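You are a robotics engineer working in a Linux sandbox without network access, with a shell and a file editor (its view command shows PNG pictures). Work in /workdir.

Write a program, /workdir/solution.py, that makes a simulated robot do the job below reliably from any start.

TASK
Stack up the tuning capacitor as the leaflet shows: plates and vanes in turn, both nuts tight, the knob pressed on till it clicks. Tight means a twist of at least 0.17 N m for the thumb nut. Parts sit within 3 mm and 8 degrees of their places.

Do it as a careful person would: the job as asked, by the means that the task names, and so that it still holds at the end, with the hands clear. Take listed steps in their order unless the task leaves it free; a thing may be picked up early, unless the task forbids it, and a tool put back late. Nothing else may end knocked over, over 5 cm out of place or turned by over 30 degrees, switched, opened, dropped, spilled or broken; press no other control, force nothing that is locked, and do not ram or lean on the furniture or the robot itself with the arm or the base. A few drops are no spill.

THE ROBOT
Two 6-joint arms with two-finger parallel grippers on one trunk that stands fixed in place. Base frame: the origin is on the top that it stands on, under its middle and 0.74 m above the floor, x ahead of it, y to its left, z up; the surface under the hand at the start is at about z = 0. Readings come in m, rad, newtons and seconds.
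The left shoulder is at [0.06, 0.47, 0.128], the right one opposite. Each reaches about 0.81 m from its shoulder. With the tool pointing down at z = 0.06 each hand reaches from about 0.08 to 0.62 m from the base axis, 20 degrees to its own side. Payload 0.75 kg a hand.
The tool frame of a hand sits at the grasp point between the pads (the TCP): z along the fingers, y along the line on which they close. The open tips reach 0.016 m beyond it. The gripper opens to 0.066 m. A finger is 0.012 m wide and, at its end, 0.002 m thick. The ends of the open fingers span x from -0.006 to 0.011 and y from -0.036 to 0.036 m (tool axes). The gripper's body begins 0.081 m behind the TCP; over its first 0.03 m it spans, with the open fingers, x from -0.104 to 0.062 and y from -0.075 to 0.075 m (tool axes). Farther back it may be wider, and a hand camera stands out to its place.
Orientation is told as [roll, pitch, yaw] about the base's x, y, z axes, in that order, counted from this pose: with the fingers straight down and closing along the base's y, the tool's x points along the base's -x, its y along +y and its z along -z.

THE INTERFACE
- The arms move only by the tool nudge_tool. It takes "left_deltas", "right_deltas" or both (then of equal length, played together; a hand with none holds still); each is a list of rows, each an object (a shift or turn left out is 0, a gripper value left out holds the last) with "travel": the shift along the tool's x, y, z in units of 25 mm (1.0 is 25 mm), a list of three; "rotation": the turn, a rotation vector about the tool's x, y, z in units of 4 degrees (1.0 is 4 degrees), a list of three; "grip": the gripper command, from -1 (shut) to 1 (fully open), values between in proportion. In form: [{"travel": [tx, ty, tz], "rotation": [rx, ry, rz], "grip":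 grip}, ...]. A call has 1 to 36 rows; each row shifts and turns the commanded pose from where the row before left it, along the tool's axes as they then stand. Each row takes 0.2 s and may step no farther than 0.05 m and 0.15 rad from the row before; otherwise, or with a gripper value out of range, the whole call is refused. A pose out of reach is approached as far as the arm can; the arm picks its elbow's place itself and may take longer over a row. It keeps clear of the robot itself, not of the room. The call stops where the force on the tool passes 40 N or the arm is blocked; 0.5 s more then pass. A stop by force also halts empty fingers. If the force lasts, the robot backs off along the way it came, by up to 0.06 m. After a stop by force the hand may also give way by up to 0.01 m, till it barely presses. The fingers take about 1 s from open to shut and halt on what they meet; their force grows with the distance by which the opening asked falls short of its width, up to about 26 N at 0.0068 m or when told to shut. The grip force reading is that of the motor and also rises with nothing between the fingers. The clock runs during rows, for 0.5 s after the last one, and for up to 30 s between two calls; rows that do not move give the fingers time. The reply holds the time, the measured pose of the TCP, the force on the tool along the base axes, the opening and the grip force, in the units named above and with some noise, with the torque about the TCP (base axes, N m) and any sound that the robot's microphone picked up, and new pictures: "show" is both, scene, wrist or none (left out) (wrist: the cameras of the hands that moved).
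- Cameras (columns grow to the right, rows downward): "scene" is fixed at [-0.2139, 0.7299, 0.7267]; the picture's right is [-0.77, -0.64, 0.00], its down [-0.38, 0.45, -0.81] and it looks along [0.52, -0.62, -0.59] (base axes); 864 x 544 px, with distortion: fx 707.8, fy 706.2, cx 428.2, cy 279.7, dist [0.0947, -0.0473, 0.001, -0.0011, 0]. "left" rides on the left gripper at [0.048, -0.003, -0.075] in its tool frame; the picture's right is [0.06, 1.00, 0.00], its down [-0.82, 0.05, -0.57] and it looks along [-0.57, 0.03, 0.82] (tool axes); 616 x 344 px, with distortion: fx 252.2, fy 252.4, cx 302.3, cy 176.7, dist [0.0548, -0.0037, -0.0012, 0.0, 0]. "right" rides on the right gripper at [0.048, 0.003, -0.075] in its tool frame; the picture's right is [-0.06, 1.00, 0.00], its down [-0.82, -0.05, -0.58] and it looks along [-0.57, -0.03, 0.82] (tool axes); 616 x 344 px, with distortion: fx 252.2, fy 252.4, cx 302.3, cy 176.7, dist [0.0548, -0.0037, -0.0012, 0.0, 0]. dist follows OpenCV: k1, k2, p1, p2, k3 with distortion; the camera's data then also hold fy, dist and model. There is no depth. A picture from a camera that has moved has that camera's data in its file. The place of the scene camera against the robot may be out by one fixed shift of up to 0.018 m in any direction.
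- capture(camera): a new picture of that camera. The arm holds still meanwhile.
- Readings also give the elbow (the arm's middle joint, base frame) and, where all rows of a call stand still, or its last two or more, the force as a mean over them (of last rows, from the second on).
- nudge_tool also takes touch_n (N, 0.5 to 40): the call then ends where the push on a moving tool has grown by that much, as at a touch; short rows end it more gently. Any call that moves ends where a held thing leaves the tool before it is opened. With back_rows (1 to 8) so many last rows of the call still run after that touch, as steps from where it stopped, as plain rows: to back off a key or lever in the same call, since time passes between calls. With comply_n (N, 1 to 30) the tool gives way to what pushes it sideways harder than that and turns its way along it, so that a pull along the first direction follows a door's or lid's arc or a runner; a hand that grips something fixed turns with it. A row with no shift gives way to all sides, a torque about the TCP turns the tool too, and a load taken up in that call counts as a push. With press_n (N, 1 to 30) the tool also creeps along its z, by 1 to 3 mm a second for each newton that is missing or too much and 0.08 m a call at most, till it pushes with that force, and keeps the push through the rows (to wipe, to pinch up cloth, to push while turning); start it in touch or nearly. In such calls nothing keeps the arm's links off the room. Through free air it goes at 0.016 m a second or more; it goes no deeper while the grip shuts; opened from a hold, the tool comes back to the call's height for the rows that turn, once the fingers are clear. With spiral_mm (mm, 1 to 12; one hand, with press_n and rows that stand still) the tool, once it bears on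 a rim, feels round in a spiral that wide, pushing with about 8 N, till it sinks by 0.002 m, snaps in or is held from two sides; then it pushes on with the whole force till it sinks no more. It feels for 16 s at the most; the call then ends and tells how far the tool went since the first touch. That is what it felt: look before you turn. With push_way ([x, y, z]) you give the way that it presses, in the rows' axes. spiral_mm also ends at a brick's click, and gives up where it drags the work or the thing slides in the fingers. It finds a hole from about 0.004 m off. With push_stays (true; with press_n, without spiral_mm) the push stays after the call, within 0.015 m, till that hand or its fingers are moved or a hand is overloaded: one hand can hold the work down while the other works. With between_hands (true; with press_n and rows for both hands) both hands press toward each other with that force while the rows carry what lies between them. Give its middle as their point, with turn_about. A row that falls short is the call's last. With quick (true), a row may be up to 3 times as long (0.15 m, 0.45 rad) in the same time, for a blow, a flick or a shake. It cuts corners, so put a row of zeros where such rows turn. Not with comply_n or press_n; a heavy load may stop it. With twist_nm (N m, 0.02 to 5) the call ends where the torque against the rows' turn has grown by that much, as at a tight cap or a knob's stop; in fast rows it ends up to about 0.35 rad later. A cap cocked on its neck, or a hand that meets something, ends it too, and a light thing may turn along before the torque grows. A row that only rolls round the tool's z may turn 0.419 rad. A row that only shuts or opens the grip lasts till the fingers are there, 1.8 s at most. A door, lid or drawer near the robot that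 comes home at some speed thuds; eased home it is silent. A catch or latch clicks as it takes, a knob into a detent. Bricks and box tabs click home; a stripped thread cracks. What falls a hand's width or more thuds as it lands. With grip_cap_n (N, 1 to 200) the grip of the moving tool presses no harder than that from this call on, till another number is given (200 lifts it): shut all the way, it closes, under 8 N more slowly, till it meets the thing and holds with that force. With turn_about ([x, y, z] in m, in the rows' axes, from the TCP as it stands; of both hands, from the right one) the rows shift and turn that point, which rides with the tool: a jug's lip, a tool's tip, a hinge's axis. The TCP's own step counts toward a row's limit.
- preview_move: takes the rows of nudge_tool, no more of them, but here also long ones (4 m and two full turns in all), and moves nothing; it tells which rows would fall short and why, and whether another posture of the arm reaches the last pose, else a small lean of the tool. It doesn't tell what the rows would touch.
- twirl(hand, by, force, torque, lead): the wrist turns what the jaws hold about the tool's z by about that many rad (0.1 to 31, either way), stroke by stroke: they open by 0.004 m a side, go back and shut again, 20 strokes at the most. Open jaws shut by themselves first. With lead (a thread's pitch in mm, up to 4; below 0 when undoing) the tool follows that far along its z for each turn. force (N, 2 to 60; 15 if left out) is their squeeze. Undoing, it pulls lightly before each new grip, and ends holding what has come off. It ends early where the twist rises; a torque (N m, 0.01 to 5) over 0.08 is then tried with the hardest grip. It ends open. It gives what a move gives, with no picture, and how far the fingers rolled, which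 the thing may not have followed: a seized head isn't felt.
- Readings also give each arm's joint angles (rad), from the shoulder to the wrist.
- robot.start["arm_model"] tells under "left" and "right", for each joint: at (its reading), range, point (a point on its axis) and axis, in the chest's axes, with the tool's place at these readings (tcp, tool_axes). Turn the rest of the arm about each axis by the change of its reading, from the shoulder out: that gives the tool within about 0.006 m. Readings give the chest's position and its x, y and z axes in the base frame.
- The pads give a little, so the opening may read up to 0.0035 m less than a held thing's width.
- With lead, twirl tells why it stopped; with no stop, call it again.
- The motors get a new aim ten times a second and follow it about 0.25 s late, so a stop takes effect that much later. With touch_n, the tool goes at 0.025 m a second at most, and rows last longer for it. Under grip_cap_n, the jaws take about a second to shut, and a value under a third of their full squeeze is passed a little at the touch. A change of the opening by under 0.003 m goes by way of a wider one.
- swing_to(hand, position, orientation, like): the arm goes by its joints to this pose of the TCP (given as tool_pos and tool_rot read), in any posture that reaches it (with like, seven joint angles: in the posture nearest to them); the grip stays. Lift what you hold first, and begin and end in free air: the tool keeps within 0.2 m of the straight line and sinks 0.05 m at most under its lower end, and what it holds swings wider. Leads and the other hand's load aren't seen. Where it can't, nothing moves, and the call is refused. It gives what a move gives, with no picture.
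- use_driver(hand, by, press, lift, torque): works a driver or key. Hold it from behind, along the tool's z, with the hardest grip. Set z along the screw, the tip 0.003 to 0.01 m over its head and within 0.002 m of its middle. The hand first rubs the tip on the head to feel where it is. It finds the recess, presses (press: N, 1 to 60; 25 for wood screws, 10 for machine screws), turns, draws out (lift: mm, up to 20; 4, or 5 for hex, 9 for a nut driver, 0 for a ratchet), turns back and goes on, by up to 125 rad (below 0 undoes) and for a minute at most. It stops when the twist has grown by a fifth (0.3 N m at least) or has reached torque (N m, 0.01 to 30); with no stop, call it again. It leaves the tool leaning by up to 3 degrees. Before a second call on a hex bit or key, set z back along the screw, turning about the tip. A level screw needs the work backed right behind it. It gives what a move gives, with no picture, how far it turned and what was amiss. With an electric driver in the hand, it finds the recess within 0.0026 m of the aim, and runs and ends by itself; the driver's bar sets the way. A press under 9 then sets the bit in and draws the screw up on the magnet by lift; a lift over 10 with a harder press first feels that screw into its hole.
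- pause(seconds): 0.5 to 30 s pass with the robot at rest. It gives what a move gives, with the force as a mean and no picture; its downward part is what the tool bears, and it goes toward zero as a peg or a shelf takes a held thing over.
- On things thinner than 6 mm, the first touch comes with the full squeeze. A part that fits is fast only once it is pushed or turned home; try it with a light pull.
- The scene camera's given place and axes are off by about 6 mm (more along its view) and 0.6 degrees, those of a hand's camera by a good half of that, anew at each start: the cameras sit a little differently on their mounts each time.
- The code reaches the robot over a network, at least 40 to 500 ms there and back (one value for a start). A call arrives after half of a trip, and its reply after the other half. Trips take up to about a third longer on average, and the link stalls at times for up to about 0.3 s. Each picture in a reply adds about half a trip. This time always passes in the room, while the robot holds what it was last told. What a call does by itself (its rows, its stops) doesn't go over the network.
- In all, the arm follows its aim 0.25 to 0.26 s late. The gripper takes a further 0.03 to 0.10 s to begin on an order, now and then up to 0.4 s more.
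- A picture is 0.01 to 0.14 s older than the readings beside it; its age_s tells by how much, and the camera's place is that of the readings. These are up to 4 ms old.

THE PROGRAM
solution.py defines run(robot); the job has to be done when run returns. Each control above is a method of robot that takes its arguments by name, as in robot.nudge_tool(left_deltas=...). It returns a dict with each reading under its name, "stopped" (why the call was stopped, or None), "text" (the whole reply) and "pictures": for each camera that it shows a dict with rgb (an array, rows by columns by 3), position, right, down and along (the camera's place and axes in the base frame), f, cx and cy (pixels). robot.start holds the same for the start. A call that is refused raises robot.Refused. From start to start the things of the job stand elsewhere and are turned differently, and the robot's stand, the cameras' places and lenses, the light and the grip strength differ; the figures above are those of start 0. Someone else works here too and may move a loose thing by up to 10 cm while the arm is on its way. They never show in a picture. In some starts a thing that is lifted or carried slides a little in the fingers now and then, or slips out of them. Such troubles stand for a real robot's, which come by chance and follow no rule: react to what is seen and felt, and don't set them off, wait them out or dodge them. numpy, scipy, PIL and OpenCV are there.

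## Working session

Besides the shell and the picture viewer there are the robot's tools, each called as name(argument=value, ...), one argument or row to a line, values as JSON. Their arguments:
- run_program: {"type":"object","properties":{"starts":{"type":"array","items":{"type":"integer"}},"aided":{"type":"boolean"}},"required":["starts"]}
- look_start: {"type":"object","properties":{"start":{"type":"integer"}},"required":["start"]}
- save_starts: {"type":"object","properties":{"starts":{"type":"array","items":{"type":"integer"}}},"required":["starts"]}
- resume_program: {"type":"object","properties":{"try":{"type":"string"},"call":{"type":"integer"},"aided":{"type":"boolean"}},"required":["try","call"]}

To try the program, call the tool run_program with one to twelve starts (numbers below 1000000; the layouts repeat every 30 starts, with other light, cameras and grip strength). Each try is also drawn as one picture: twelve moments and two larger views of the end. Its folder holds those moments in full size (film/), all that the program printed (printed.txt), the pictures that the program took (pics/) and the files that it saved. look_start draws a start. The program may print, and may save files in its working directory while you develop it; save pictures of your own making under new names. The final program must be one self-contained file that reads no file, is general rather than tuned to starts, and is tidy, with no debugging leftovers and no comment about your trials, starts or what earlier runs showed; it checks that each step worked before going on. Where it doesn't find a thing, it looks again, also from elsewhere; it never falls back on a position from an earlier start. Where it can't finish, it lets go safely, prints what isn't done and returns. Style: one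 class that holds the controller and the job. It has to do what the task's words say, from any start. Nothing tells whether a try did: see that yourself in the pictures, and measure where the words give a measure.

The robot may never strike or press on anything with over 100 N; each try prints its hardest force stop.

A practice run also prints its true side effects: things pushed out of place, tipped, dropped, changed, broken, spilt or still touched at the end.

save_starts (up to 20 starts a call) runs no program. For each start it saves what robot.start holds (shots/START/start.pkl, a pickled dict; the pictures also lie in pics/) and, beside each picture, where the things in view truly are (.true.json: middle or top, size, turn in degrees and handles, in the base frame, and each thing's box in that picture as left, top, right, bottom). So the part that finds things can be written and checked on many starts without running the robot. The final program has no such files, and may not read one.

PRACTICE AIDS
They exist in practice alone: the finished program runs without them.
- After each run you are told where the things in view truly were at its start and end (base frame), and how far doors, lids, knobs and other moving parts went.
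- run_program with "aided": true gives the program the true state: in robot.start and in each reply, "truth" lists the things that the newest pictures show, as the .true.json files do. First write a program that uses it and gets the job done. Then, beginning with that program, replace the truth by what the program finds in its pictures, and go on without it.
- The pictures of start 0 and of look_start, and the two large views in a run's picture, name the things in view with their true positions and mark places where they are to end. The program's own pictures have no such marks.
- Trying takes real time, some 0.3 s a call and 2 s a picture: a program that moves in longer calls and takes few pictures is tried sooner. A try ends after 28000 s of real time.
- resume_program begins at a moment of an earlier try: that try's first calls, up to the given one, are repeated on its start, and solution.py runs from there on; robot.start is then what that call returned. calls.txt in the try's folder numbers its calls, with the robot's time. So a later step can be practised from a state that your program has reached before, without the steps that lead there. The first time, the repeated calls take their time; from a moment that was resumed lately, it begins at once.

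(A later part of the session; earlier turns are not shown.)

```bash
cd /workdir && wc -l src/*.py exp/*.py && ls runs | tail -20
```

```text
  101 src/a_geom.py
  165 src/b_shape.py
  150 src/c_view.py
   82 src/d_arm.py
  144 src/e_parts.py
   81 src/f_calib.py
  165 src/m_motion.py
  117 src/n_see.py
  114 src/o_hand.py
   76 exp/core.py
   42 exp/dbg.py
   40 exp/e2.py
   36 exp/e3.py
   15 exp/e4.py
   11 exp/e5.py
   32 exp/e6.py
   14 exp/fit1.py
   25 exp/fit2.py
   26 exp/fit3.py
   45 exp/fit4.py
    8 exp/fit5.py
   27 exp/fit6.py
   46 exp/fit7.py
   18 exp/reg.py
   19 exp/top.py
  139 exp/vis0.py
 1738 total
003_start3
004_start1
005_start3
006_start12
006_start20
006_start22
007_start9
008_start29
009_start29
010_start29
011_start20
```

```bash
cd /workdir && cat src/a_geom.py src/b_shape.py src/c_view.py
```

```text
"""Stacks up the tuning capacitor: plates and vanes in turn, end plate, collar, two thumb nuts, knob."""
import itertools
from types import SimpleNamespace as Record

import cv2
import numpy as np
from scipy.optimize import least_squares
from scipy.spatial.transform import Rotation

MM = 1e-3
DEG = np.pi / 180
UP = np.array([0.0, 0.0, 1.0])
DOWN = np.diag([-1.0, 1.0, -1.0])


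# ---------------------------------------------------------------- poses (4 x 4 matrices)

def pose(rot=None, pos=(0, 0, 0)):
    out = np.eye(4)
    out[:3, 3] = pos
    if rot is not None:
        out[:3, :3] = rot
    return out


def shift(x=0.0, y=0.0, z=0.0):
    return pose(None, (x, y, z))


def inv(T):
    return pose(T[:3, :3].T, -T[:3, :3].T @ T[:3, 3])


def apply(T, points):
    return np.asarray(points, float) @ T[:3, :3].T + T[:3, 3]


def turn(vector):
    return cv2.Rodrigues(np.asarray(vector, float))[0]


def turn_of(rot):
    return Rotation.from_matrix(rot[:3, :3]).as_rotvec()


def rot_y(angle):
    c, s = np.cos(angle), np.sin(angle)
    return np.array([[c, 0, s], [0, 1, 0], [-s, 0, c]])


def rot_z(angle):
    c, s = np.cos(angle), np.sin(angle)
    return np.array([[c, -s, 0], [s, c, 0], [0, 0, 1]])


def twist(v):
    return pose(turn(v[3:]), v[:3])


def twist_of(T):
    return np.r_[T[:3, 3], turn_of(T)]


def flat(x, y, yaw, z=0.0):
    return pose(rot_z(yaw), (x, y, z))


def yaw_of(T):
    return np.arctan2(T[1, 0] - T[0, 1], T[0, 0] + T[1, 1])


def tilt_of(T):
    return np.arccos(np.clip(T[2, 2], -1, 1))


def wrap(angle):
    return (angle + np.pi) % (2 * np.pi) - np.pi


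def norm(v):
    return float(np.linalg.norm(v))


def unit(v):
    return np.asarray(v, float) / max(norm(v), 1e-12)


def align(a, b):
    """The smallest rotation that takes direction a to direction b."""
    axis = np.cross(a, b)
    return turn(unit(axis) * np.arctan2(norm(axis), np.dot(a, b)))



def between(a, b, share):
    return a @ twist(share * twist_of(inv(a) @ b))


def turned_about(T, point, rot):
    """The pose T, turned by rot (in its own axes) about a point of its own."""
    return T @ pose(rot, point - rot @ point)


# ---------------------------------------------------------------- edge models (built in mm, asked in m)

def line(a, b, n):
    a, b = np.array(a, float), np.array(b, float)
    return a + ((np.arange(n) + 0.5) / n)[:, None] * (b - a), np.tile(unit(b - a), (n, 1))


def arc(centre, radius, n, a0=0.0, a1=2 * np.pi):
    a = a0 + (a1 - a0) * (np.arange(n) + 0.5) / n
    return centre + radius * np.c_[np.cos(a), np.sin(a)], np.sign(a1 - a0) * np.c_[-np.sin(a), np.cos(a)]


def rectangle(x0, x1, y0, y1, n, m):
    return [line((x0, y0), (x1, y0), n), line((x1, y0), (x1, y1), m),
            line((x1, y1), (x0, y1), n), line((x0, y1), (x0, y0), m)]


def within(x0, x1, y0, y1):
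    return lambda x, y: np.minimum(np.minimum(x - x0, x1 - x), np.minimum(y - y0, y1 - y))


def new_shape():
    """A body of slabs and upright rods; an edge row holds point, tangent, side normal and the face it bounds."""
    return Record(edges=np.zeros((0, 10)), slabs=[], rods=[])


def add_rim(shape, curves, z, facing=0):
    for points, tangents in curves:
        zero = np.zeros(len(points))
        rows = np.c_[points, zero + z, tangents, zero, tangents[:, 1], -tangents[:, 0], zero, zero + facing]
        shape.edges = np.vstack([shape.edges, rows])


def add_line(shape, a, b, n):
    shape.edges = np.vstack([shape.edges, np.hstack([*line(a, b, n), np.zeros((n, 4))])])


def add_slab(shape, curves, z0, z1, inside):
    add_rim(shape, curves, z1, 1)
    add_rim(shape, curves, z0, -1)
    shape.slabs.append((z0, z1, inside))


def add_rod(shape, centre, radius, z0, z1, around, along):
    if around:
        add_rim(shape, [arc(centre, radius, around)], z1, 1)
        add_rim(shape, [arc(centre, radius, around)], z0, -1)
    shape.rods.append((*centre, radius, z0, z1, along))


def hides(shape, points, eye, margin=-0.05):
    """Which points the body covers from eye, when it is grown by margin (mm)."""
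    p = points / MM
    d = eye / MM - p
    d[np.abs(d[:, 2]) < 1e-6, 2] = 1e-6
    hidden = np.zeros(len(p), bool)
    for z0, z1, inside in shape.slabs:
        for z in (z0 + 0.1, (z0 + z1) / 2, z1 - 0.1):
            t = (z - p[:, 2]) / d[:, 2]
            hidden |= (t > 0) & (t < 1) & (inside(p[:, 0] + t * d[:, 0], p[:, 1] + t * d[:, 1]) > -margin)
    for x, y, radius, z0, z1, _ in shape.rods:
        ta, tb = (z0 + 0.1 - p[:, 2]) / d[:, 2], (z1 - 0.1 - p[:, 2]) / d[:, 2]
        low, high = np.maximum(np.minimum(ta, tb), 0), np.minimum(np.maximum(ta, tb), 1)
        o = p[:, :2] - (x, y)
        t = np.clip(-(o * d[:, :2]).sum(1) / ((d[:, :2] ** 2).sum(1) + 1e-9), low, high)
        hidden |= (high > low) & (np.hypot(*(o + t[:, None] * d[:, :2]).T) < radius + margin)
    return hidden


def outline(shape, eye):
    """Edge points, their tangents, and which of them can be seen from eye."""
    e = eye / MM
    to_eye = e - shape.edges[:, :3]
    facing = shape.edges[:, 9]
    seen = [((shape.edges[:, 6:9] * to_eye).sum(1) > 0) | (facing * to_eye[:, 2] > 0) | (facing == 0)]
    points, tangents = [shape.edges[:, :3]], [shape.edges[:, 3:6]]
    for x, y, radius, z0, z1, along in shape.rods:
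        distance = max(np.hypot(e[0] - x, e[1] - y), 1e-6)
        for side in (-1, 1):
            a = np.arctan2(e[1] - y, e[0] - x) + side * np.arccos(min(1, radius / distance))
            foot = (x + radius * np.cos(a), y + radius * np.sin(a))
            p, t = line((*foot, z0), (*foot, z1), along)
            points.append(p)
            tangents.append(t)
            seen.append(np.full(along, distance > radius))
    points = np.vstack(points) * MM
    return points, np.vstack(tangents), np.concatenate(seen) & ~hides(shape, points, eye)


POST_X, POST_Y, SHAFT_Y = 48.0, 13.75, -12.21


def base_shape():
    shape = new_shape()
    slab, ceramic = (-78.36, 78.36, -60.78, 60.28), (-61.84, 61.84, -34.12, 37.57)
    add_slab(shape, rectangle(*slab, 40, 30), 6.5, 12.3, within(*slab))
    add_slab(shape, rectangle(*ceramic, 40, 24), 12.3, 19, within(*ceramic))
    add_rim(shape, rectangle(-50.1, 50.1, -57.4, -41.1, 24, 6), 12.5)
    for side in (-1, 1):
        add_rod(shape, (side * POST_X, POST_Y), 2.82, 19, 86.4, 12, 20)
    half = 3.93
    add_rod(shape, (0, SHAFT_Y), half, 19, 68, 0, 0)
    add_rod(shape, (0, SHAFT_Y), 2.89, 68, 96, 0, 12)
    add_rim(shape, rectangle(-half, half, SHAFT_Y - half, SHAFT_Y + half, 3, 3), 19, -1)
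    for x in (-half, half):
        for y in (SHAFT_Y - half, SHAFT_Y + half):
            add_line(shape, (x, y, 22), (x, y, 64), 10)
    return shape


def plate_shape():
    """The notched plate; its origin lies midway between the feet of its two bosses."""
    shape = new_shape()
    front, back, radius, notch = -22.62, 21.72, 15.83, (0, -23.17)
    a = np.arcsin((front - notch[1]) / radius)
    x = radius * np.cos(a)
    curves = [line((-58, front), (-x, front), 16), arc(notch, radius, 20, np.pi - a, a),
              line((x, front), (58, front), 16), *rectangle(-58, 58, front, back, 40, 16)[1:]]
    sheet = within(-58, 58, front, back)
    add_slab(shape, curves, 3.2, 4.3, lambda u, v: np.minimum(sheet(u, v), np.hypot(u, v - notch[1]) - radius))
    for side in (-1, 1):
        add_rod(shape, (side * POST_X, 0), 8, 4.3, 12, 24, 3)
        add_rim(shape, [arc((side * POST_X, 0), 3.34, 14)], 12)
    return shape


def vane_shape():
    shape = new_shape()
    curves = [arc((0, 0), 40, 50, -np.pi / 2, np.pi / 2), line((0, 40), (0, 11.9), 12), line((0, -11.9), (0, -40), 12)]
    add_slab(shape, curves, 8.6, 10, lambda u, v: np.minimum(u, 40 - np.hypot(u, v)))
    add_rod(shape, (0, 0), 11.9, 0, 12, 32, 3)
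    add_rim(shape, rectangle(-4.39, 4.39, -4.39, 4.39, 4, 4), 12)
    return shape


def end_plate_shape():
    """The ceramic end plate; its origin lies midway under its two post holes."""
    shape = new_shape()
    body = (-60, 60, -40, 14)
    add_slab(shape, rectangle(*body, 40, 18), 0, 8, within(*body))
    for centre in ((-POST_X, 0), (POST_X, 0), (0, SHAFT_Y - POST_Y)):
        add_rim(shape, [arc(centre, 3.65, 12)], 8)
        add_rim(shape, [arc(centre, 3.65, 12)], 0)
    return shape


def round_shape(radius, z0, z1, bore):
    shape = new_shape()
    add_rod(shape, (0, 0), radius, z0, z1, 40, 4)
    if bore:
        add_rim(shape, [arc((0, 0), bore, 14)], z1)
        add_rim(shape, [arc((0, 0), bore, 14)], z0)
    return shape


def finger_shape(width):
    """The sharp edges of both fingers, in the tool frame."""
    shape = new_shape()
    outer, inner = (7.95, 0.08, 17.5), (-2.24, -0.09, 17.05)
    for side in (-1, 1):
        for a, b, n in ((outer, inner, 10), (inner, (-21.26, 5.22, -35), 30), (outer, (16.09, 20.02, -25), 30)):
            add_line(shape, *((x, side * (y + width / 2 / MM), z) for x, y, z in (a, b)), n)
    return shape


# ---------------------------------------------------------------- pictures, and fitting edge models to them

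def view_of(picture):
    """A picture with its lens, its camera's pose T, and the mask of what is clear to see."""
    rgb = np.ascontiguousarray(picture['rgb'], np.uint8)
    u, _, vt = np.linalg.svd(np.array([picture['right'], picture['down'], picture['along']], float).T)
    clear = np.zeros(rgb.shape[:2], np.uint8)
    clear[4:-3, 3:-3] = 1
    return Record(rgb=rgb, image=rgb.astype(np.float32), clear=clear, responses=None,
                  f=np.array([picture['f'], picture.get('fy', picture['f'])], float),
                  c=np.array([picture['cx'], picture['cy']], float),
                  k=np.array(picture.get('dist', np.zeros(5)), float), T=pose(u @ vt, picture['position']))


def project(view, points):
    """Pixels of points that are given in the camera's frame."""
    z = np.maximum(points[..., 2], 1e-3)
    x, y = points[..., 0] / z, points[..., 1] / z
    r = np.minimum(x * x + y * y, 2.5)
    k1, k2, p1, p2, k3 = view.k
    g = 1 + r * (k1 + r * (k2 + r * k3))
    return np.stack([x * g + 2 * p1 * x * y + p2 * (r + 2 * x * x),
                     y * g + p1 * (r + 2 * y * y) + 2 * p2 * x * y], -1) * view.f + view.c


def ray(view, pixel):
    lens = np.array([[view.f[0], 0, view.c[0]], [0, view.f[1], view.c[1]], [0, 0, 1]])
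    return np.r_[cv2.undistortPoints(np.array(pixel, float).reshape(1, 1, 2), lens, view.k).ravel(), 1]


def shows(view, pixels):
    h, w = view.clear.shape
    p = np.clip(np.rint(pixels), 0, (w - 1, h - 1)).astype(int)
    return view.clear[p[..., 1], p[..., 0]] > 0


def contrast(difference):
    """Size of a colour difference, with hue counting for more than brightness."""
    grey = (difference[..., 0] + difference[..., 1] + difference[..., 2]) / 3
    hue = sum((difference[..., i] - grey) ** 2 for i in range(3))
    return np.sqrt(grey ** 2 + 2 * hue)


def seen_edges(view, shape, T, covers=()):
    """The edge points of shape at T (camera frame) that nothing hides, with their pixels and normals."""
    points, tangents, seen = outline(shape, inv(T)[:3, 3])
    placed = apply(T, points)
    for other, where in covers:
        back = inv(where)
        seen &= ~hides(other, apply(back, placed), back[:3, 3], 0.6)
    pixels = project(view, placed)
    seen &= shows(view, pixels) & (placed[:, 2] > 0.02)
    along = project(view, placed + tangents @ T[:3, :3].T * 1e-4) - pixels
    along /= np.linalg.norm(along, axis=1)[:, None] + 1e-9
    return points[seen], pixels[seen], np.c_[along[seen, 1], -along[seen, 0]]


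def find_edges(view, pixels, normals, reach, spread):
    """Distance along each normal to the likeliest edge, and that edge's contrast (0: none)."""
    s = np.arange(-reach - 1, reach + 1.01, 0.5)
    middle = pixels[:, None] + normals[:, None] * s[None, :, None]
    profiles = []
    for side in (-1, 0, 1):
        grid = (middle + side * (normals[:, ::-1] * (1, -1))[:, None]).astype(np.float32)
        profiles.append(cv2.remap(view.image, grid[..., 0], grid[..., 1], cv2.INTER_CUBIC,
                                  borderMode=cv2.BORDER_REPLICATE))
    mean = sum(profiles) / 3
    across = contrast(mean[:, 2:] - mean[:, :-2])
    sideways = contrast(profiles[2] - profiles[0])[:, 2:-2] / 2
    a, b, c = across[:, :-2], across[:, 1:-1], across[:, 2:]
    s = s[2:-2]
    merit = ((b >= a) & (b > c) & (b > 3) & (sideways < 0.6 * b)) * np.sqrt(b) * np.exp(-0.5 * (s / spread) ** 2)
    i = merit.argmax(1)
    k = np.arange(len(pixels))
    a, b, c = a[k, i], b[k, i], c[k, i]
    offset = s[i] + np.clip(0.25 * (a - c) / np.minimum(a - 2 * b + c, -1e-6), -0.3, 0.3)
    return offset, b * (merit[k, i] > 0)


NUDGES = np.array([twist(d) for d in np.eye(6) * 1e-5])


def fit_shape(view, shape, T, sigma, reaches=(4, 3, 2, 2, 1.5), covers=(), prior=None):
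    """Fits the pose T (camera frame); sigma tells how far it may stray from prior, in the body's axes.

    Gives the pose, the share of its edges that were found, their number, and what they tell of the pose.
    """
    prior = T if prior is None else prior
    stiffness = np.diag(1 / np.asarray(sigma, float) ** 2)
    information = np.zeros((6, 6))
    for reach in reaches:
        points, pixels, normals = seen_edges(view, shape, T, covers)
        if len(points) < 8:
            break
        offset, strength = find_edges(view, pixels, normals, np.ceil(reach), 0.6 * reach)
        steps = project(view, np.array([apply(T @ nudge, points) for nudge in NUDGES]))
        J = ((steps - pixels) * normals).sum(2).T / 1e-5
        stray = twist_of(inv(prior) @ T)
        x = np.zeros(6)
        for scale in (0.6 * reach, 0.35 * reach, 0.25 * reach):
            w = np.minimum(strength / 15, 1) / (1 + ((offset - J @ x) / scale) ** 2) ** 2 / (0.4 + scale) ** 2
            information = J.T @ (w[:, None] * J)
            x = np.linalg.solve(information + stiffness, J.T @ (w * offset) - stiffness @ stray)
        T = T @ twist(x)
    points, pixels, normals = seen_edges(view, shape, T, covers)
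    if len(points) < 8:
        return Record(T=T, score=0.0, count=0, information=np.zeros((6, 6)))
    offset, strength = find_edges(view, pixels, normals, 2, 1)
    score = np.mean(np.minimum(strength / 8, 1) * np.exp(-0.5 * (offset / 0.7) ** 2))
    return Record(T=T, score=float(score), count=len(points), information=information)


def edge_responses(view):
    """For eight directions: how well each pixel lies on an edge with that normal."""
    if view.responses is None:
        smooth = cv2.GaussianBlur(view.image, (0, 0), 0.8)
        gx, gy = (cv2.Sobel(smooth, cv2.CV_32F, *d, scale=1 / 8) for d in ((1, 0), (0, 1)))
        strengths = [contrast(gx * np.float32(np.cos(a)) + gy * np.float32(np.sin(a)))
                     for a in np.arange(8) * np.pi / 8]
        peak = np.max(strengths, 0)
        crest = peak / (cv2.dilate(peak, np.ones((3, 3))) + 1e-3)
        weight = peak ** 2 / (peak ** 2 + 25) * crest ** 2
        maps = [cv2.GaussianBlur(weight * (s / (peak + 1e-3)) ** 8, (0, 0), 1.2) for s in strengths]
        maps = np.array([np.minimum(2 * m, 1) for m in maps])
        view.responses = np.where(view.clear > 0, maps - 0.5 * maps.mean(0), 0.15).astype(np.float32)
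    return view.responses


def search(view, shape, guesses, span, keep=4, covers=()):
    """Slides each guessed pose up to span pixels over the picture; gives the best ones, moved there."""
    span = int(np.ceil(span))
    padded = np.pad(edge_responses(view), ((0, 0), (span, span), (span, span)), constant_values=0.15)
    windows = np.lib.stride_tricks.sliding_window_view(padded, (2 * span + 1, 2 * span + 1), (1, 2))
    found = []
    for T in guesses:
        points, pixels, normals = seen_edges(view, shape, T, covers)
        if len(points) < 12:
            continue
        thin = slice(None, None, 1 + len(points) // 200)
        p = np.rint(pixels[thin]).astype(int)
        bins = np.rint(np.arctan2(normals[thin, 1], normals[thin, 0]) / np.pi * 8).astype(int) % 8
        scores = windows[bins, p[:, 1], p[:, 0]].mean(0)
        row, column = np.unravel_index(scores.argmax(), scores.shape)
        middle = apply(T, points).mean(0)
        moved = ray(view, project(view, middle) + (column - span, row - span))
        found.append((scores[row, column], pose(align(unit(middle), unit(moved))) @ T))
    found.sort(key=lambda item: -item[0])
    return [T for _, T in found[:keep]]
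```

```bash
cd /workdir && cat src/d_arm.py src/e_parts.py src/f_calib.py
```

```text
# ---------------------------------------------------------------- kinematics

UPPER_ARM, FOREARM, HAND = np.array([0.05955, 0.0, 0.3]), 0.3, 0.19975
LOWEST = np.array([-2.9, -0.75, 0.5, -2.0, 0.3, -2.93])
HIGHEST = np.array([2.9, 1.2, 2.95, 2.0, 2.15, 2.93])
DROOP = np.array([0.0, 2.7, 2.6, 16.0, 12.0, 0.0]) * 1e-3
LAG = np.array([4.7, 10.5, 7.5, 1.6, 2.2, 6.7]) * 1e-3


def forward(shoulder, q):
    upper = rot_z(q[0]) @ rot_y(q[1])
    fore = upper @ rot_y(q[2])
    tool = fore @ rot_z(q[3]) @ rot_y(q[4]) @ rot_z(q[5])
    return pose(tool, shoulder + upper @ UPPER_ARM + fore[:, 2] * FOREARM + tool[:, 2] * HAND)


def inverse(shoulder, T):
    """The joint angles, elbow up, that put the tool at T; None if it is out of reach."""
    wrist = T[:3, 3] - HAND * T[:3, 2] - shoulder
    length, bend = norm(UPPER_ARM), np.arctan2(UPPER_ARM[0], UPPER_ARM[2])
    cosine = (wrist @ wrist - length ** 2 - FOREARM ** 2) / (2 * length * FOREARM)
    if abs(cosine) > 1:
        return None
    elbow = np.arccos(cosine)
    waist = np.arctan2(wrist[1], wrist[0])
    lift = (np.arctan2(np.hypot(wrist[0], wrist[1]), wrist[2])
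            - np.arctan2(FOREARM * np.sin(elbow), length + FOREARM * cosine) - bend)
    w = (rot_z(waist) @ rot_y(lift + elbow + bend)).T @ T[:3, :3]
    return np.array([waist, lift, elbow + bend, np.arctan2(w[1, 2], w[0, 2]),
                     np.arccos(np.clip(w[2, 2], -1, 1)), np.arctan2(w[2, 1], -w[2, 0])])


def weight_torques(q):
    """What the arm's own weight loads each joint with, roughly, in N m."""
    upper = rot_y(q[1])
    fore = upper @ rot_y(q[2])
    hand = fore @ rot_z(q[3]) @ rot_y(q[4])
    elbow, tip = upper @ UPPER_ARM, 0.08 * hand[:, 2]
    beyond = 0.5 * 0.15 * fore[0, 2] + 0.3 * fore[0, 2] + tip[0]
    lever = np.array([-tip[1], tip[0], 0])
    return 9.81 * np.array([0, 1.98 * elbow[0] + beyond, beyond, lever @ fore[:, 2], lever @ hand[:, 1], 0])


def true_tool(arm, q, errors=None):
    """Where the tool truly is at the readings q: errors holds joint offsets, sag and the camera's seat."""
    errors = arm.errors if errors is None else errors
    return forward(arm.shoulder, q + errors[:6] + errors[6:12] * weight_torques(q))


def camera_seat(arm, errors=None):
    errors = arm.errors if errors is None else errors
    return twist(errors[12:18]) @ arm.seat


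def readings_for(arm, T):
    """The joint readings at which the tool truly is at T; None if it cannot get there."""
    true = inverse(arm.shoulder, T)
    if true is None:
        return None
    q = true - arm.errors[:6]
    q = q - arm.errors[6:12] * weight_torques(q)
    return q if np.all(q > LOWEST) and np.all(q < HIGHEST) else None


def read_pose(reply, hand):
    return pose(Rotation.from_euler('xyz', reply[hand + '_tool_rot']).as_matrix() @ DOWN, reply[hand + '_tool_pos'])


def rows_between(poses):
    """The rows of nudge_tool that lead through these poses."""
    steps = [twist_of(inv(a) @ b) for a, b in zip(poses, poses[1:])]
    return [{'travel': (step[:3] / 0.025).tolist(), 'rotation': (step[3:] / (4 * DEG)).tolist()} for step in steps]


def joint_steps(shoulder, a, b, stride, sweep):
    """Joint angles evenly spaced from a to b, so that the tool steps at most stride (m) and sweep (rad)."""
    probes = [forward(shoulder, q) for q in np.linspace(a, b, 9)]
    steps = np.array([twist_of(inv(one) @ other) for one, other in zip(probes, probes[1:])])
    need = 8 * max(np.linalg.norm(steps[:, :3], axis=1).max() / stride, np.linalg.norm(steps[:, 3:], axis=1).max() / sweep)
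    return list(np.linspace(a, b, int(np.ceil(need + 1e-9)) + 1)[1:])


# ---------------------------------------------------------------- the parts, their grips and their seats

TIP = 17.3 * MM
POST_TOP, SHAFT_TOP, DECK, PITCH = 87.2 * MM, 102 * MM, 19 * MM, 12 * MM


def grip_at(x, y, heading, width, tips, touch, cost=0.0):
    """A grip from above (mm): the tool's x along heading, the tips at one height and the contact at another."""
    return Record(T=pose(rot_z(heading + np.pi) @ DOWN, (x * MM, y * MM, tips * MM + TIP)), width=width * MM,
                  contact=TIP - (touch - tips) * MM, cost=cost)


def kind_of(name, shape, grips, holes=((0, 0),), **traits):
    """A kind of part: how it looks, how it is gripped, where its holes are and how it wants handling."""
    points = shape.edges[:, :3] * MM
    middle = (points.min(0) + points.max(0)) / 2
    usual = dict(round=False, least_score=0.45, most_lean=13 * DEG, aim_within=0.002, press=0.0)
    return Record(name=name, shape=shape, points=points, middle=middle, grips=grips,
                  radius=np.linalg.norm(points - middle, axis=1).max(),
                  holes=np.array([(x, y, 0) for x, y in holes]) * MM, **{**usual, **traits})


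def round_kind(name, radius, z0, z1, bore, tips, **traits):
    grips = [grip_at(0, 0, a, 2 * radius, tips, (max(z0, tips) + z1) / 2) for a in np.arange(16) * np.pi / 8]
    return kind_of(name, round_shape(radius, z0, z1, bore), grips, round=True, aim_within=0.001, **traits)


def strip_grips(y, width, touch, places):
    """Grips across a plate; those from which the camera sees both holes cost least."""
    return [grip_at(side * x, y, heading, width, 0, touch, 0.3 * rank + 0.8 * (side * np.cos(heading) < 0))
            for rank, x in enumerate(places) for side in (-1, 1) for heading in (0, np.pi)]


POSTS = ((-POST_X, 0), (POST_X, 0))
PITCHES = np.array([0, -8, 8, -18, 18, -30, 30, -45, 45]) * DEG
BASE = kind_of('base', base_shape(), [])
PLATE = kind_of('plate', plate_shape(), strip_grips(-0.45, 44.3, 3.7, (36, 27, 45)), POSTS, press=0.003)
END_PLATE = kind_of('end plate', end_plate_shape(), strip_grips(-13, 54, 4, (26, 36, 14, 45)), POSTS)
VANE = kind_of('vane', vane_shape(), [grip_at(14 * np.cos(a), 14 * np.sin(a), a + side * np.pi / 2, 51.9, 3.5, 9.3, abs(a) / 2)
                                      for a in np.arange(-60, 61, 15) * DEG for side in (-1, 1)])
COLLAR = round_kind('collar', 9, 0, 10, 3.3, 1.5)
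NUT = round_kind('thumb nut', 12.5, 4, 13, 3.16, 3, most_lean=5 * DEG)
KNOB = round_kind('knob', 18.7, 0, 20, 0, 6, most_lean=6 * DEG)


def lowest_point(part):
    return apply(part.T, part.kind.points)[:, 2].min() - (0.004 if part.kind is NUT else 0.0032 if part.kind is PLATE else 0)


def fingertips(width):
    return np.array([(x, side * width / 2, TIP) for x in (-0.0025, 0.008) for side in (-1, 1)])


def assembly_steps():
    """What goes on, in the leaflet's order: the kind, its seat in the base's frame, and the top of its pins."""
    posts, shaft = (0, POST_Y * MM), (0, SHAFT_Y * MM)
    steps = []
    for level in range(4):
        steps.append(Record(kind=PLATE, seat=shift(*posts, DECK + level * PITCH), mouth=POST_TOP))
        steps.append(Record(kind=VANE, seat=shift(*shaft, DECK + level * PITCH), mouth=SHAFT_TOP))
    top = DECK + 4 * PITCH
    steps.append(Record(kind=END_PLATE, seat=shift(*posts, top), mouth=POST_TOP))
    steps.append(Record(kind=COLLAR, seat=shift(*shaft, top + 8 * MM), mouth=SHAFT_TOP))
    for side in (-1, 1):
        steps.append(Record(kind=NUT, seat=shift(side * POST_X * MM, POST_Y * MM, top + 8 * MM), mouth=POST_TOP))
    steps.append(Record(kind=KNOB, seat=shift(*shaft, top + 18 * MM), mouth=SHAFT_TOP))
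    return steps


def pin_points():
    """Points along the axes of the posts and the shaft, in the base's frame."""
    pins = ((-POST_X, POST_Y, POST_TOP), (POST_X, POST_Y, POST_TOP), (0, SHAFT_Y, SHAFT_TOP))
    return np.vstack([np.linspace((x * MM, y * MM, DECK), (x * MM, y * MM, top - 2 * MM), 16) for x, y, top in pins])


PINS = pin_points()


# ---------------------------------------------------------------- the robot's own bulk

def hand_gap(T, width, points):
    """How near the fingers and the body of a hand at T come to these points."""
    x, y, z = (apply(inv(T), points) / MM).T
    y = np.abs(y) - width / 2 / MM
    levels = (-81, -52, -38, 17.3)
    finger = np.maximum.reduce([np.interp(z, levels, (-22, -28, -22.5, -2.5)) - x,
                                x - np.interp(z, levels, (22, 26, 29, 8)),
                                y - np.interp(z, levels, (29, 29, 27, 2)), -y, z - 17.3])
    rail = np.maximum.reduce([np.abs(x) - 26, np.abs(y + width / 2 / MM) - 75, z + 78])
    camera = np.sqrt((x - 50) ** 2 + (y + width / 2 / MM) ** 2 + (z + 80) ** 2) - 14
    return np.minimum.reduce([finger, rail, camera]).min() * MM


def hand_spheres(width):
    """Centres and radii in the tool frame; the first eight are the fingers."""
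    w = width / 2 / MM
    fingers = [(x, side * (w + y), z, r) for side in (-1, 1)
               for x, y, z, r in ((3, 1, 12, 7), (3, 7, -12, 16), (-9, 14, -48, 21), (11, 14, -43, 20))]
    body = [(0, -52, -94, 30), (0, 0, -94, 30), (0, 52, -94, 30), (50, 0, -80, 14), (-83, 0, -122, 32),
            (0, 0, -135, 34), (0, 0, -170, 36), (0, 0, -200, 38)]
    return np.array(fingers + body) * MM


def link_spheres(arm, q):
    """Centres and radii of the forearm, the elbow and the upper arm's corner, in the base frame."""
    q = q + arm.errors[:6]
    upper = rot_z(q[0]) @ rot_y(q[1])
    elbow, along = arm.shoulder + upper @ UPPER_ARM, (upper @ rot_y(q[2]))[:, 2]
    return np.array([(*(elbow + s * along), 0.04) for s in (0, 0.08, 0.16, 0.24)]
                    + [(*(arm.shoulder + 0.3 * upper[:, 2]), 0.05)])


def outside(*depths):
    """Distance from a body, given the distances beyond each of its bounding faces."""
    depths = np.array(depths)
    return np.linalg.norm(np.maximum(depths, 0), axis=0) + np.minimum(depths.max(0), 0)


def beyond_column(points, centre, radius, height):
    return outside(np.hypot(*(points[:, :2] - centre[:2]).T) - radius, points[:, 2] - height)


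def beyond_rod(points, a, b, radius):
    share = np.clip((points - a) @ (b - a) / ((b - a) @ (b - a)), 0, 1)
    return np.linalg.norm(points - a - share[:, None] * (b - a), axis=1) - radius


LEAFLET_HALF, LEAFLET_DEPTH, LEAFLET_HEIGHT = 0.21, 0.0965, 0.265


def beyond_leaflet(points, T):
    depth, side, z = np.abs(apply(inv(T), points)).T
    face = (depth * LEAFLET_HEIGHT + (z - LEAFLET_HEIGHT) * LEAFLET_DEPTH) / np.hypot(LEAFLET_HEIGHT, LEAFLET_DEPTH)
    return outside(side - LEAFLET_HALF, face, z - LEAFLET_HEIGHT)


def beyond_base(points, T):
    local = apply(inv(T), points)
    x, y, z = local.T
    return np.minimum.reduce([outside(np.abs(x) - 0.079, np.abs(y) - 0.061, z - DECK),
                              outside(np.abs(x) - 0.061, np.abs(y + 0.007) - 0.046, z - 0.089),
                              beyond_column(local, (0, SHAFT_Y * MM), 0.019, 0.107)])


# ---------------------------------------------------------------- calibration

ERROR_SPREAD = np.r_[[0.03] * 6, 1e-4, 0.002, 0.002, 0.008, 0.008, 1e-4, [0.003] * 3, [0.004] * 3]
FLAT_SPREAD = np.array([0.1, 0.1, 0.0004, 0.002, 0.002, 0.5])


def covariance(fit, slack):
    """The uncertainty of a fit in the body's axes, widened by slack for what the edges do not tell."""
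    return np.linalg.inv(fit.information / 2 + np.diag([1e3] * 3 + [4] * 3)) + np.diag(np.square(slack))


def adjust(arms, sightings, marks):
    """Finds the arms' errors and the poses of the marks that best explain the sightings of marks and fingers."""
    def unpack(x):
        return ({arm.hand: e for arm, e in zip(arms, x[:36].reshape(2, 18))},
                [flat(*T[:2, 3], yaw_of(T)) @ twist(d) for T, d in zip(marks, x[36:].reshape(-1, 6))])

    def misfit(x):
        errors, placed = unpack(x)
        seats = {arm.hand: camera_seat(arm, errors[arm.hand]) for arm in arms}
        out = [x / spread]
        for s in sightings:
            seen = seats[s.arm.hand] @ s.T
            if s.mark is not None:
                seen = inv(placed[s.mark]) @ true_tool(s.arm, s.q, errors[s.arm.hand]) @ seen
            r = s.weight @ twist_of(seen)
            out.append(r / (1 + r @ r / 30) ** 0.25)
        return np.concatenate(out)

    spread = np.r_[ERROR_SPREAD, ERROR_SPREAD, np.tile(FLAT_SPREAD, len(marks))]
    start = np.r_[arms[0].errors, arms[1].errors, np.zeros(6 * len(marks))]
    errors, placed = unpack(least_squares(misfit, start, x_scale=np.minimum(spread, 0.01), ftol=1e-4, max_nfev=25).x)
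    for arm in arms:
        arm.errors = errors[arm.hand]
    return placed


def sighting_of(view, fit, mark, slack):
    weight = np.linalg.cholesky(np.linalg.inv(covariance(fit, slack))).T
    return Record(arm=view.arm, q=view.q, T=fit.T, mark=mark, weight=weight)


def mask_fingers(view, seat, width):
    corners = np.array([(7.95, 0, 17.5), (-2.24, 0, 17.05), (-21.26, 5.22, -35), (-27, 7, -50), (-30, 90, -60),
                        (18.6, 90, -31.5), (18.6, 50, -31.5), (18.0, 23, -31), (16.09, 20.02, -25)]) * MM
    hidden = np.zeros_like(view.clear)
    for side in (-1, 1):
        pixels = project(view, apply(inv(seat), (corners + (0, width / 2, 0)) * (1, side, 1)))
        cv2.fillPoly(hidden, [np.rint(pixels).astype(np.int32)], 1)
    view.clear[cv2.dilate(hidden, np.ones((7, 7), np.uint8)) > 0] = 0
    view.responses = None


def best_fit(view, shape, guesses, span, sigma, covers=(), keep=5):
    """The best of the fits that start from the most promising of these guesses (camera frame)."""
    fits = [fit_shape(view, shape, T, sigma, (5, 4, 3, 2, 2, 1.5), covers)
            for T in search(view, shape, guesses, span, keep, covers)]
    return max(fits, key=lambda fit: fit.score * min(fit.count, 40), default=None)


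def placed_fit(view, kind, fit):
    """A fit in the base frame, with its uncertainty in the base's axes; small things are unsure in depth."""
    T = view.T @ fit.T
    both = np.kron(np.eye(2), T[:3, :3])
    depth = np.r_[T[:3, 3] - view.T[:3, 3], 0, 0, 0] * 0.00015 / kind.radius
    spread = both @ covariance(fit, [0.0004] * 3 + [0.004] * 3) @ both.T + np.outer(depth, depth)
    return Record(T=T, spread=spread, score=fit.score)


def fuse(kind, a, b):
    """The pose that agrees best with two fits of the same part; the later one, b, if they disagree."""
    rot = align(a.T[:3, 2], b.T[:3, 2]) if kind.round else b.T[:3, :3] @ a.T[:3, :3].T
    step = np.r_[b.T[:3, 3] - a.T[:3, 3], turn_of(rot)]
    weighed = np.linalg.solve(a.spread + b.spread, step)
    if step @ weighed > 60:
        return b
    step = a.spread @ weighed
    return Record(T=pose(turn(step[3:]) @ a.T[:3, :3], a.T[:3, 3] + step[:3]), score=max(a.score, b.score),
                  spread=a.spread @ np.linalg.solve(a.spread + b.spread, b.spread))
```

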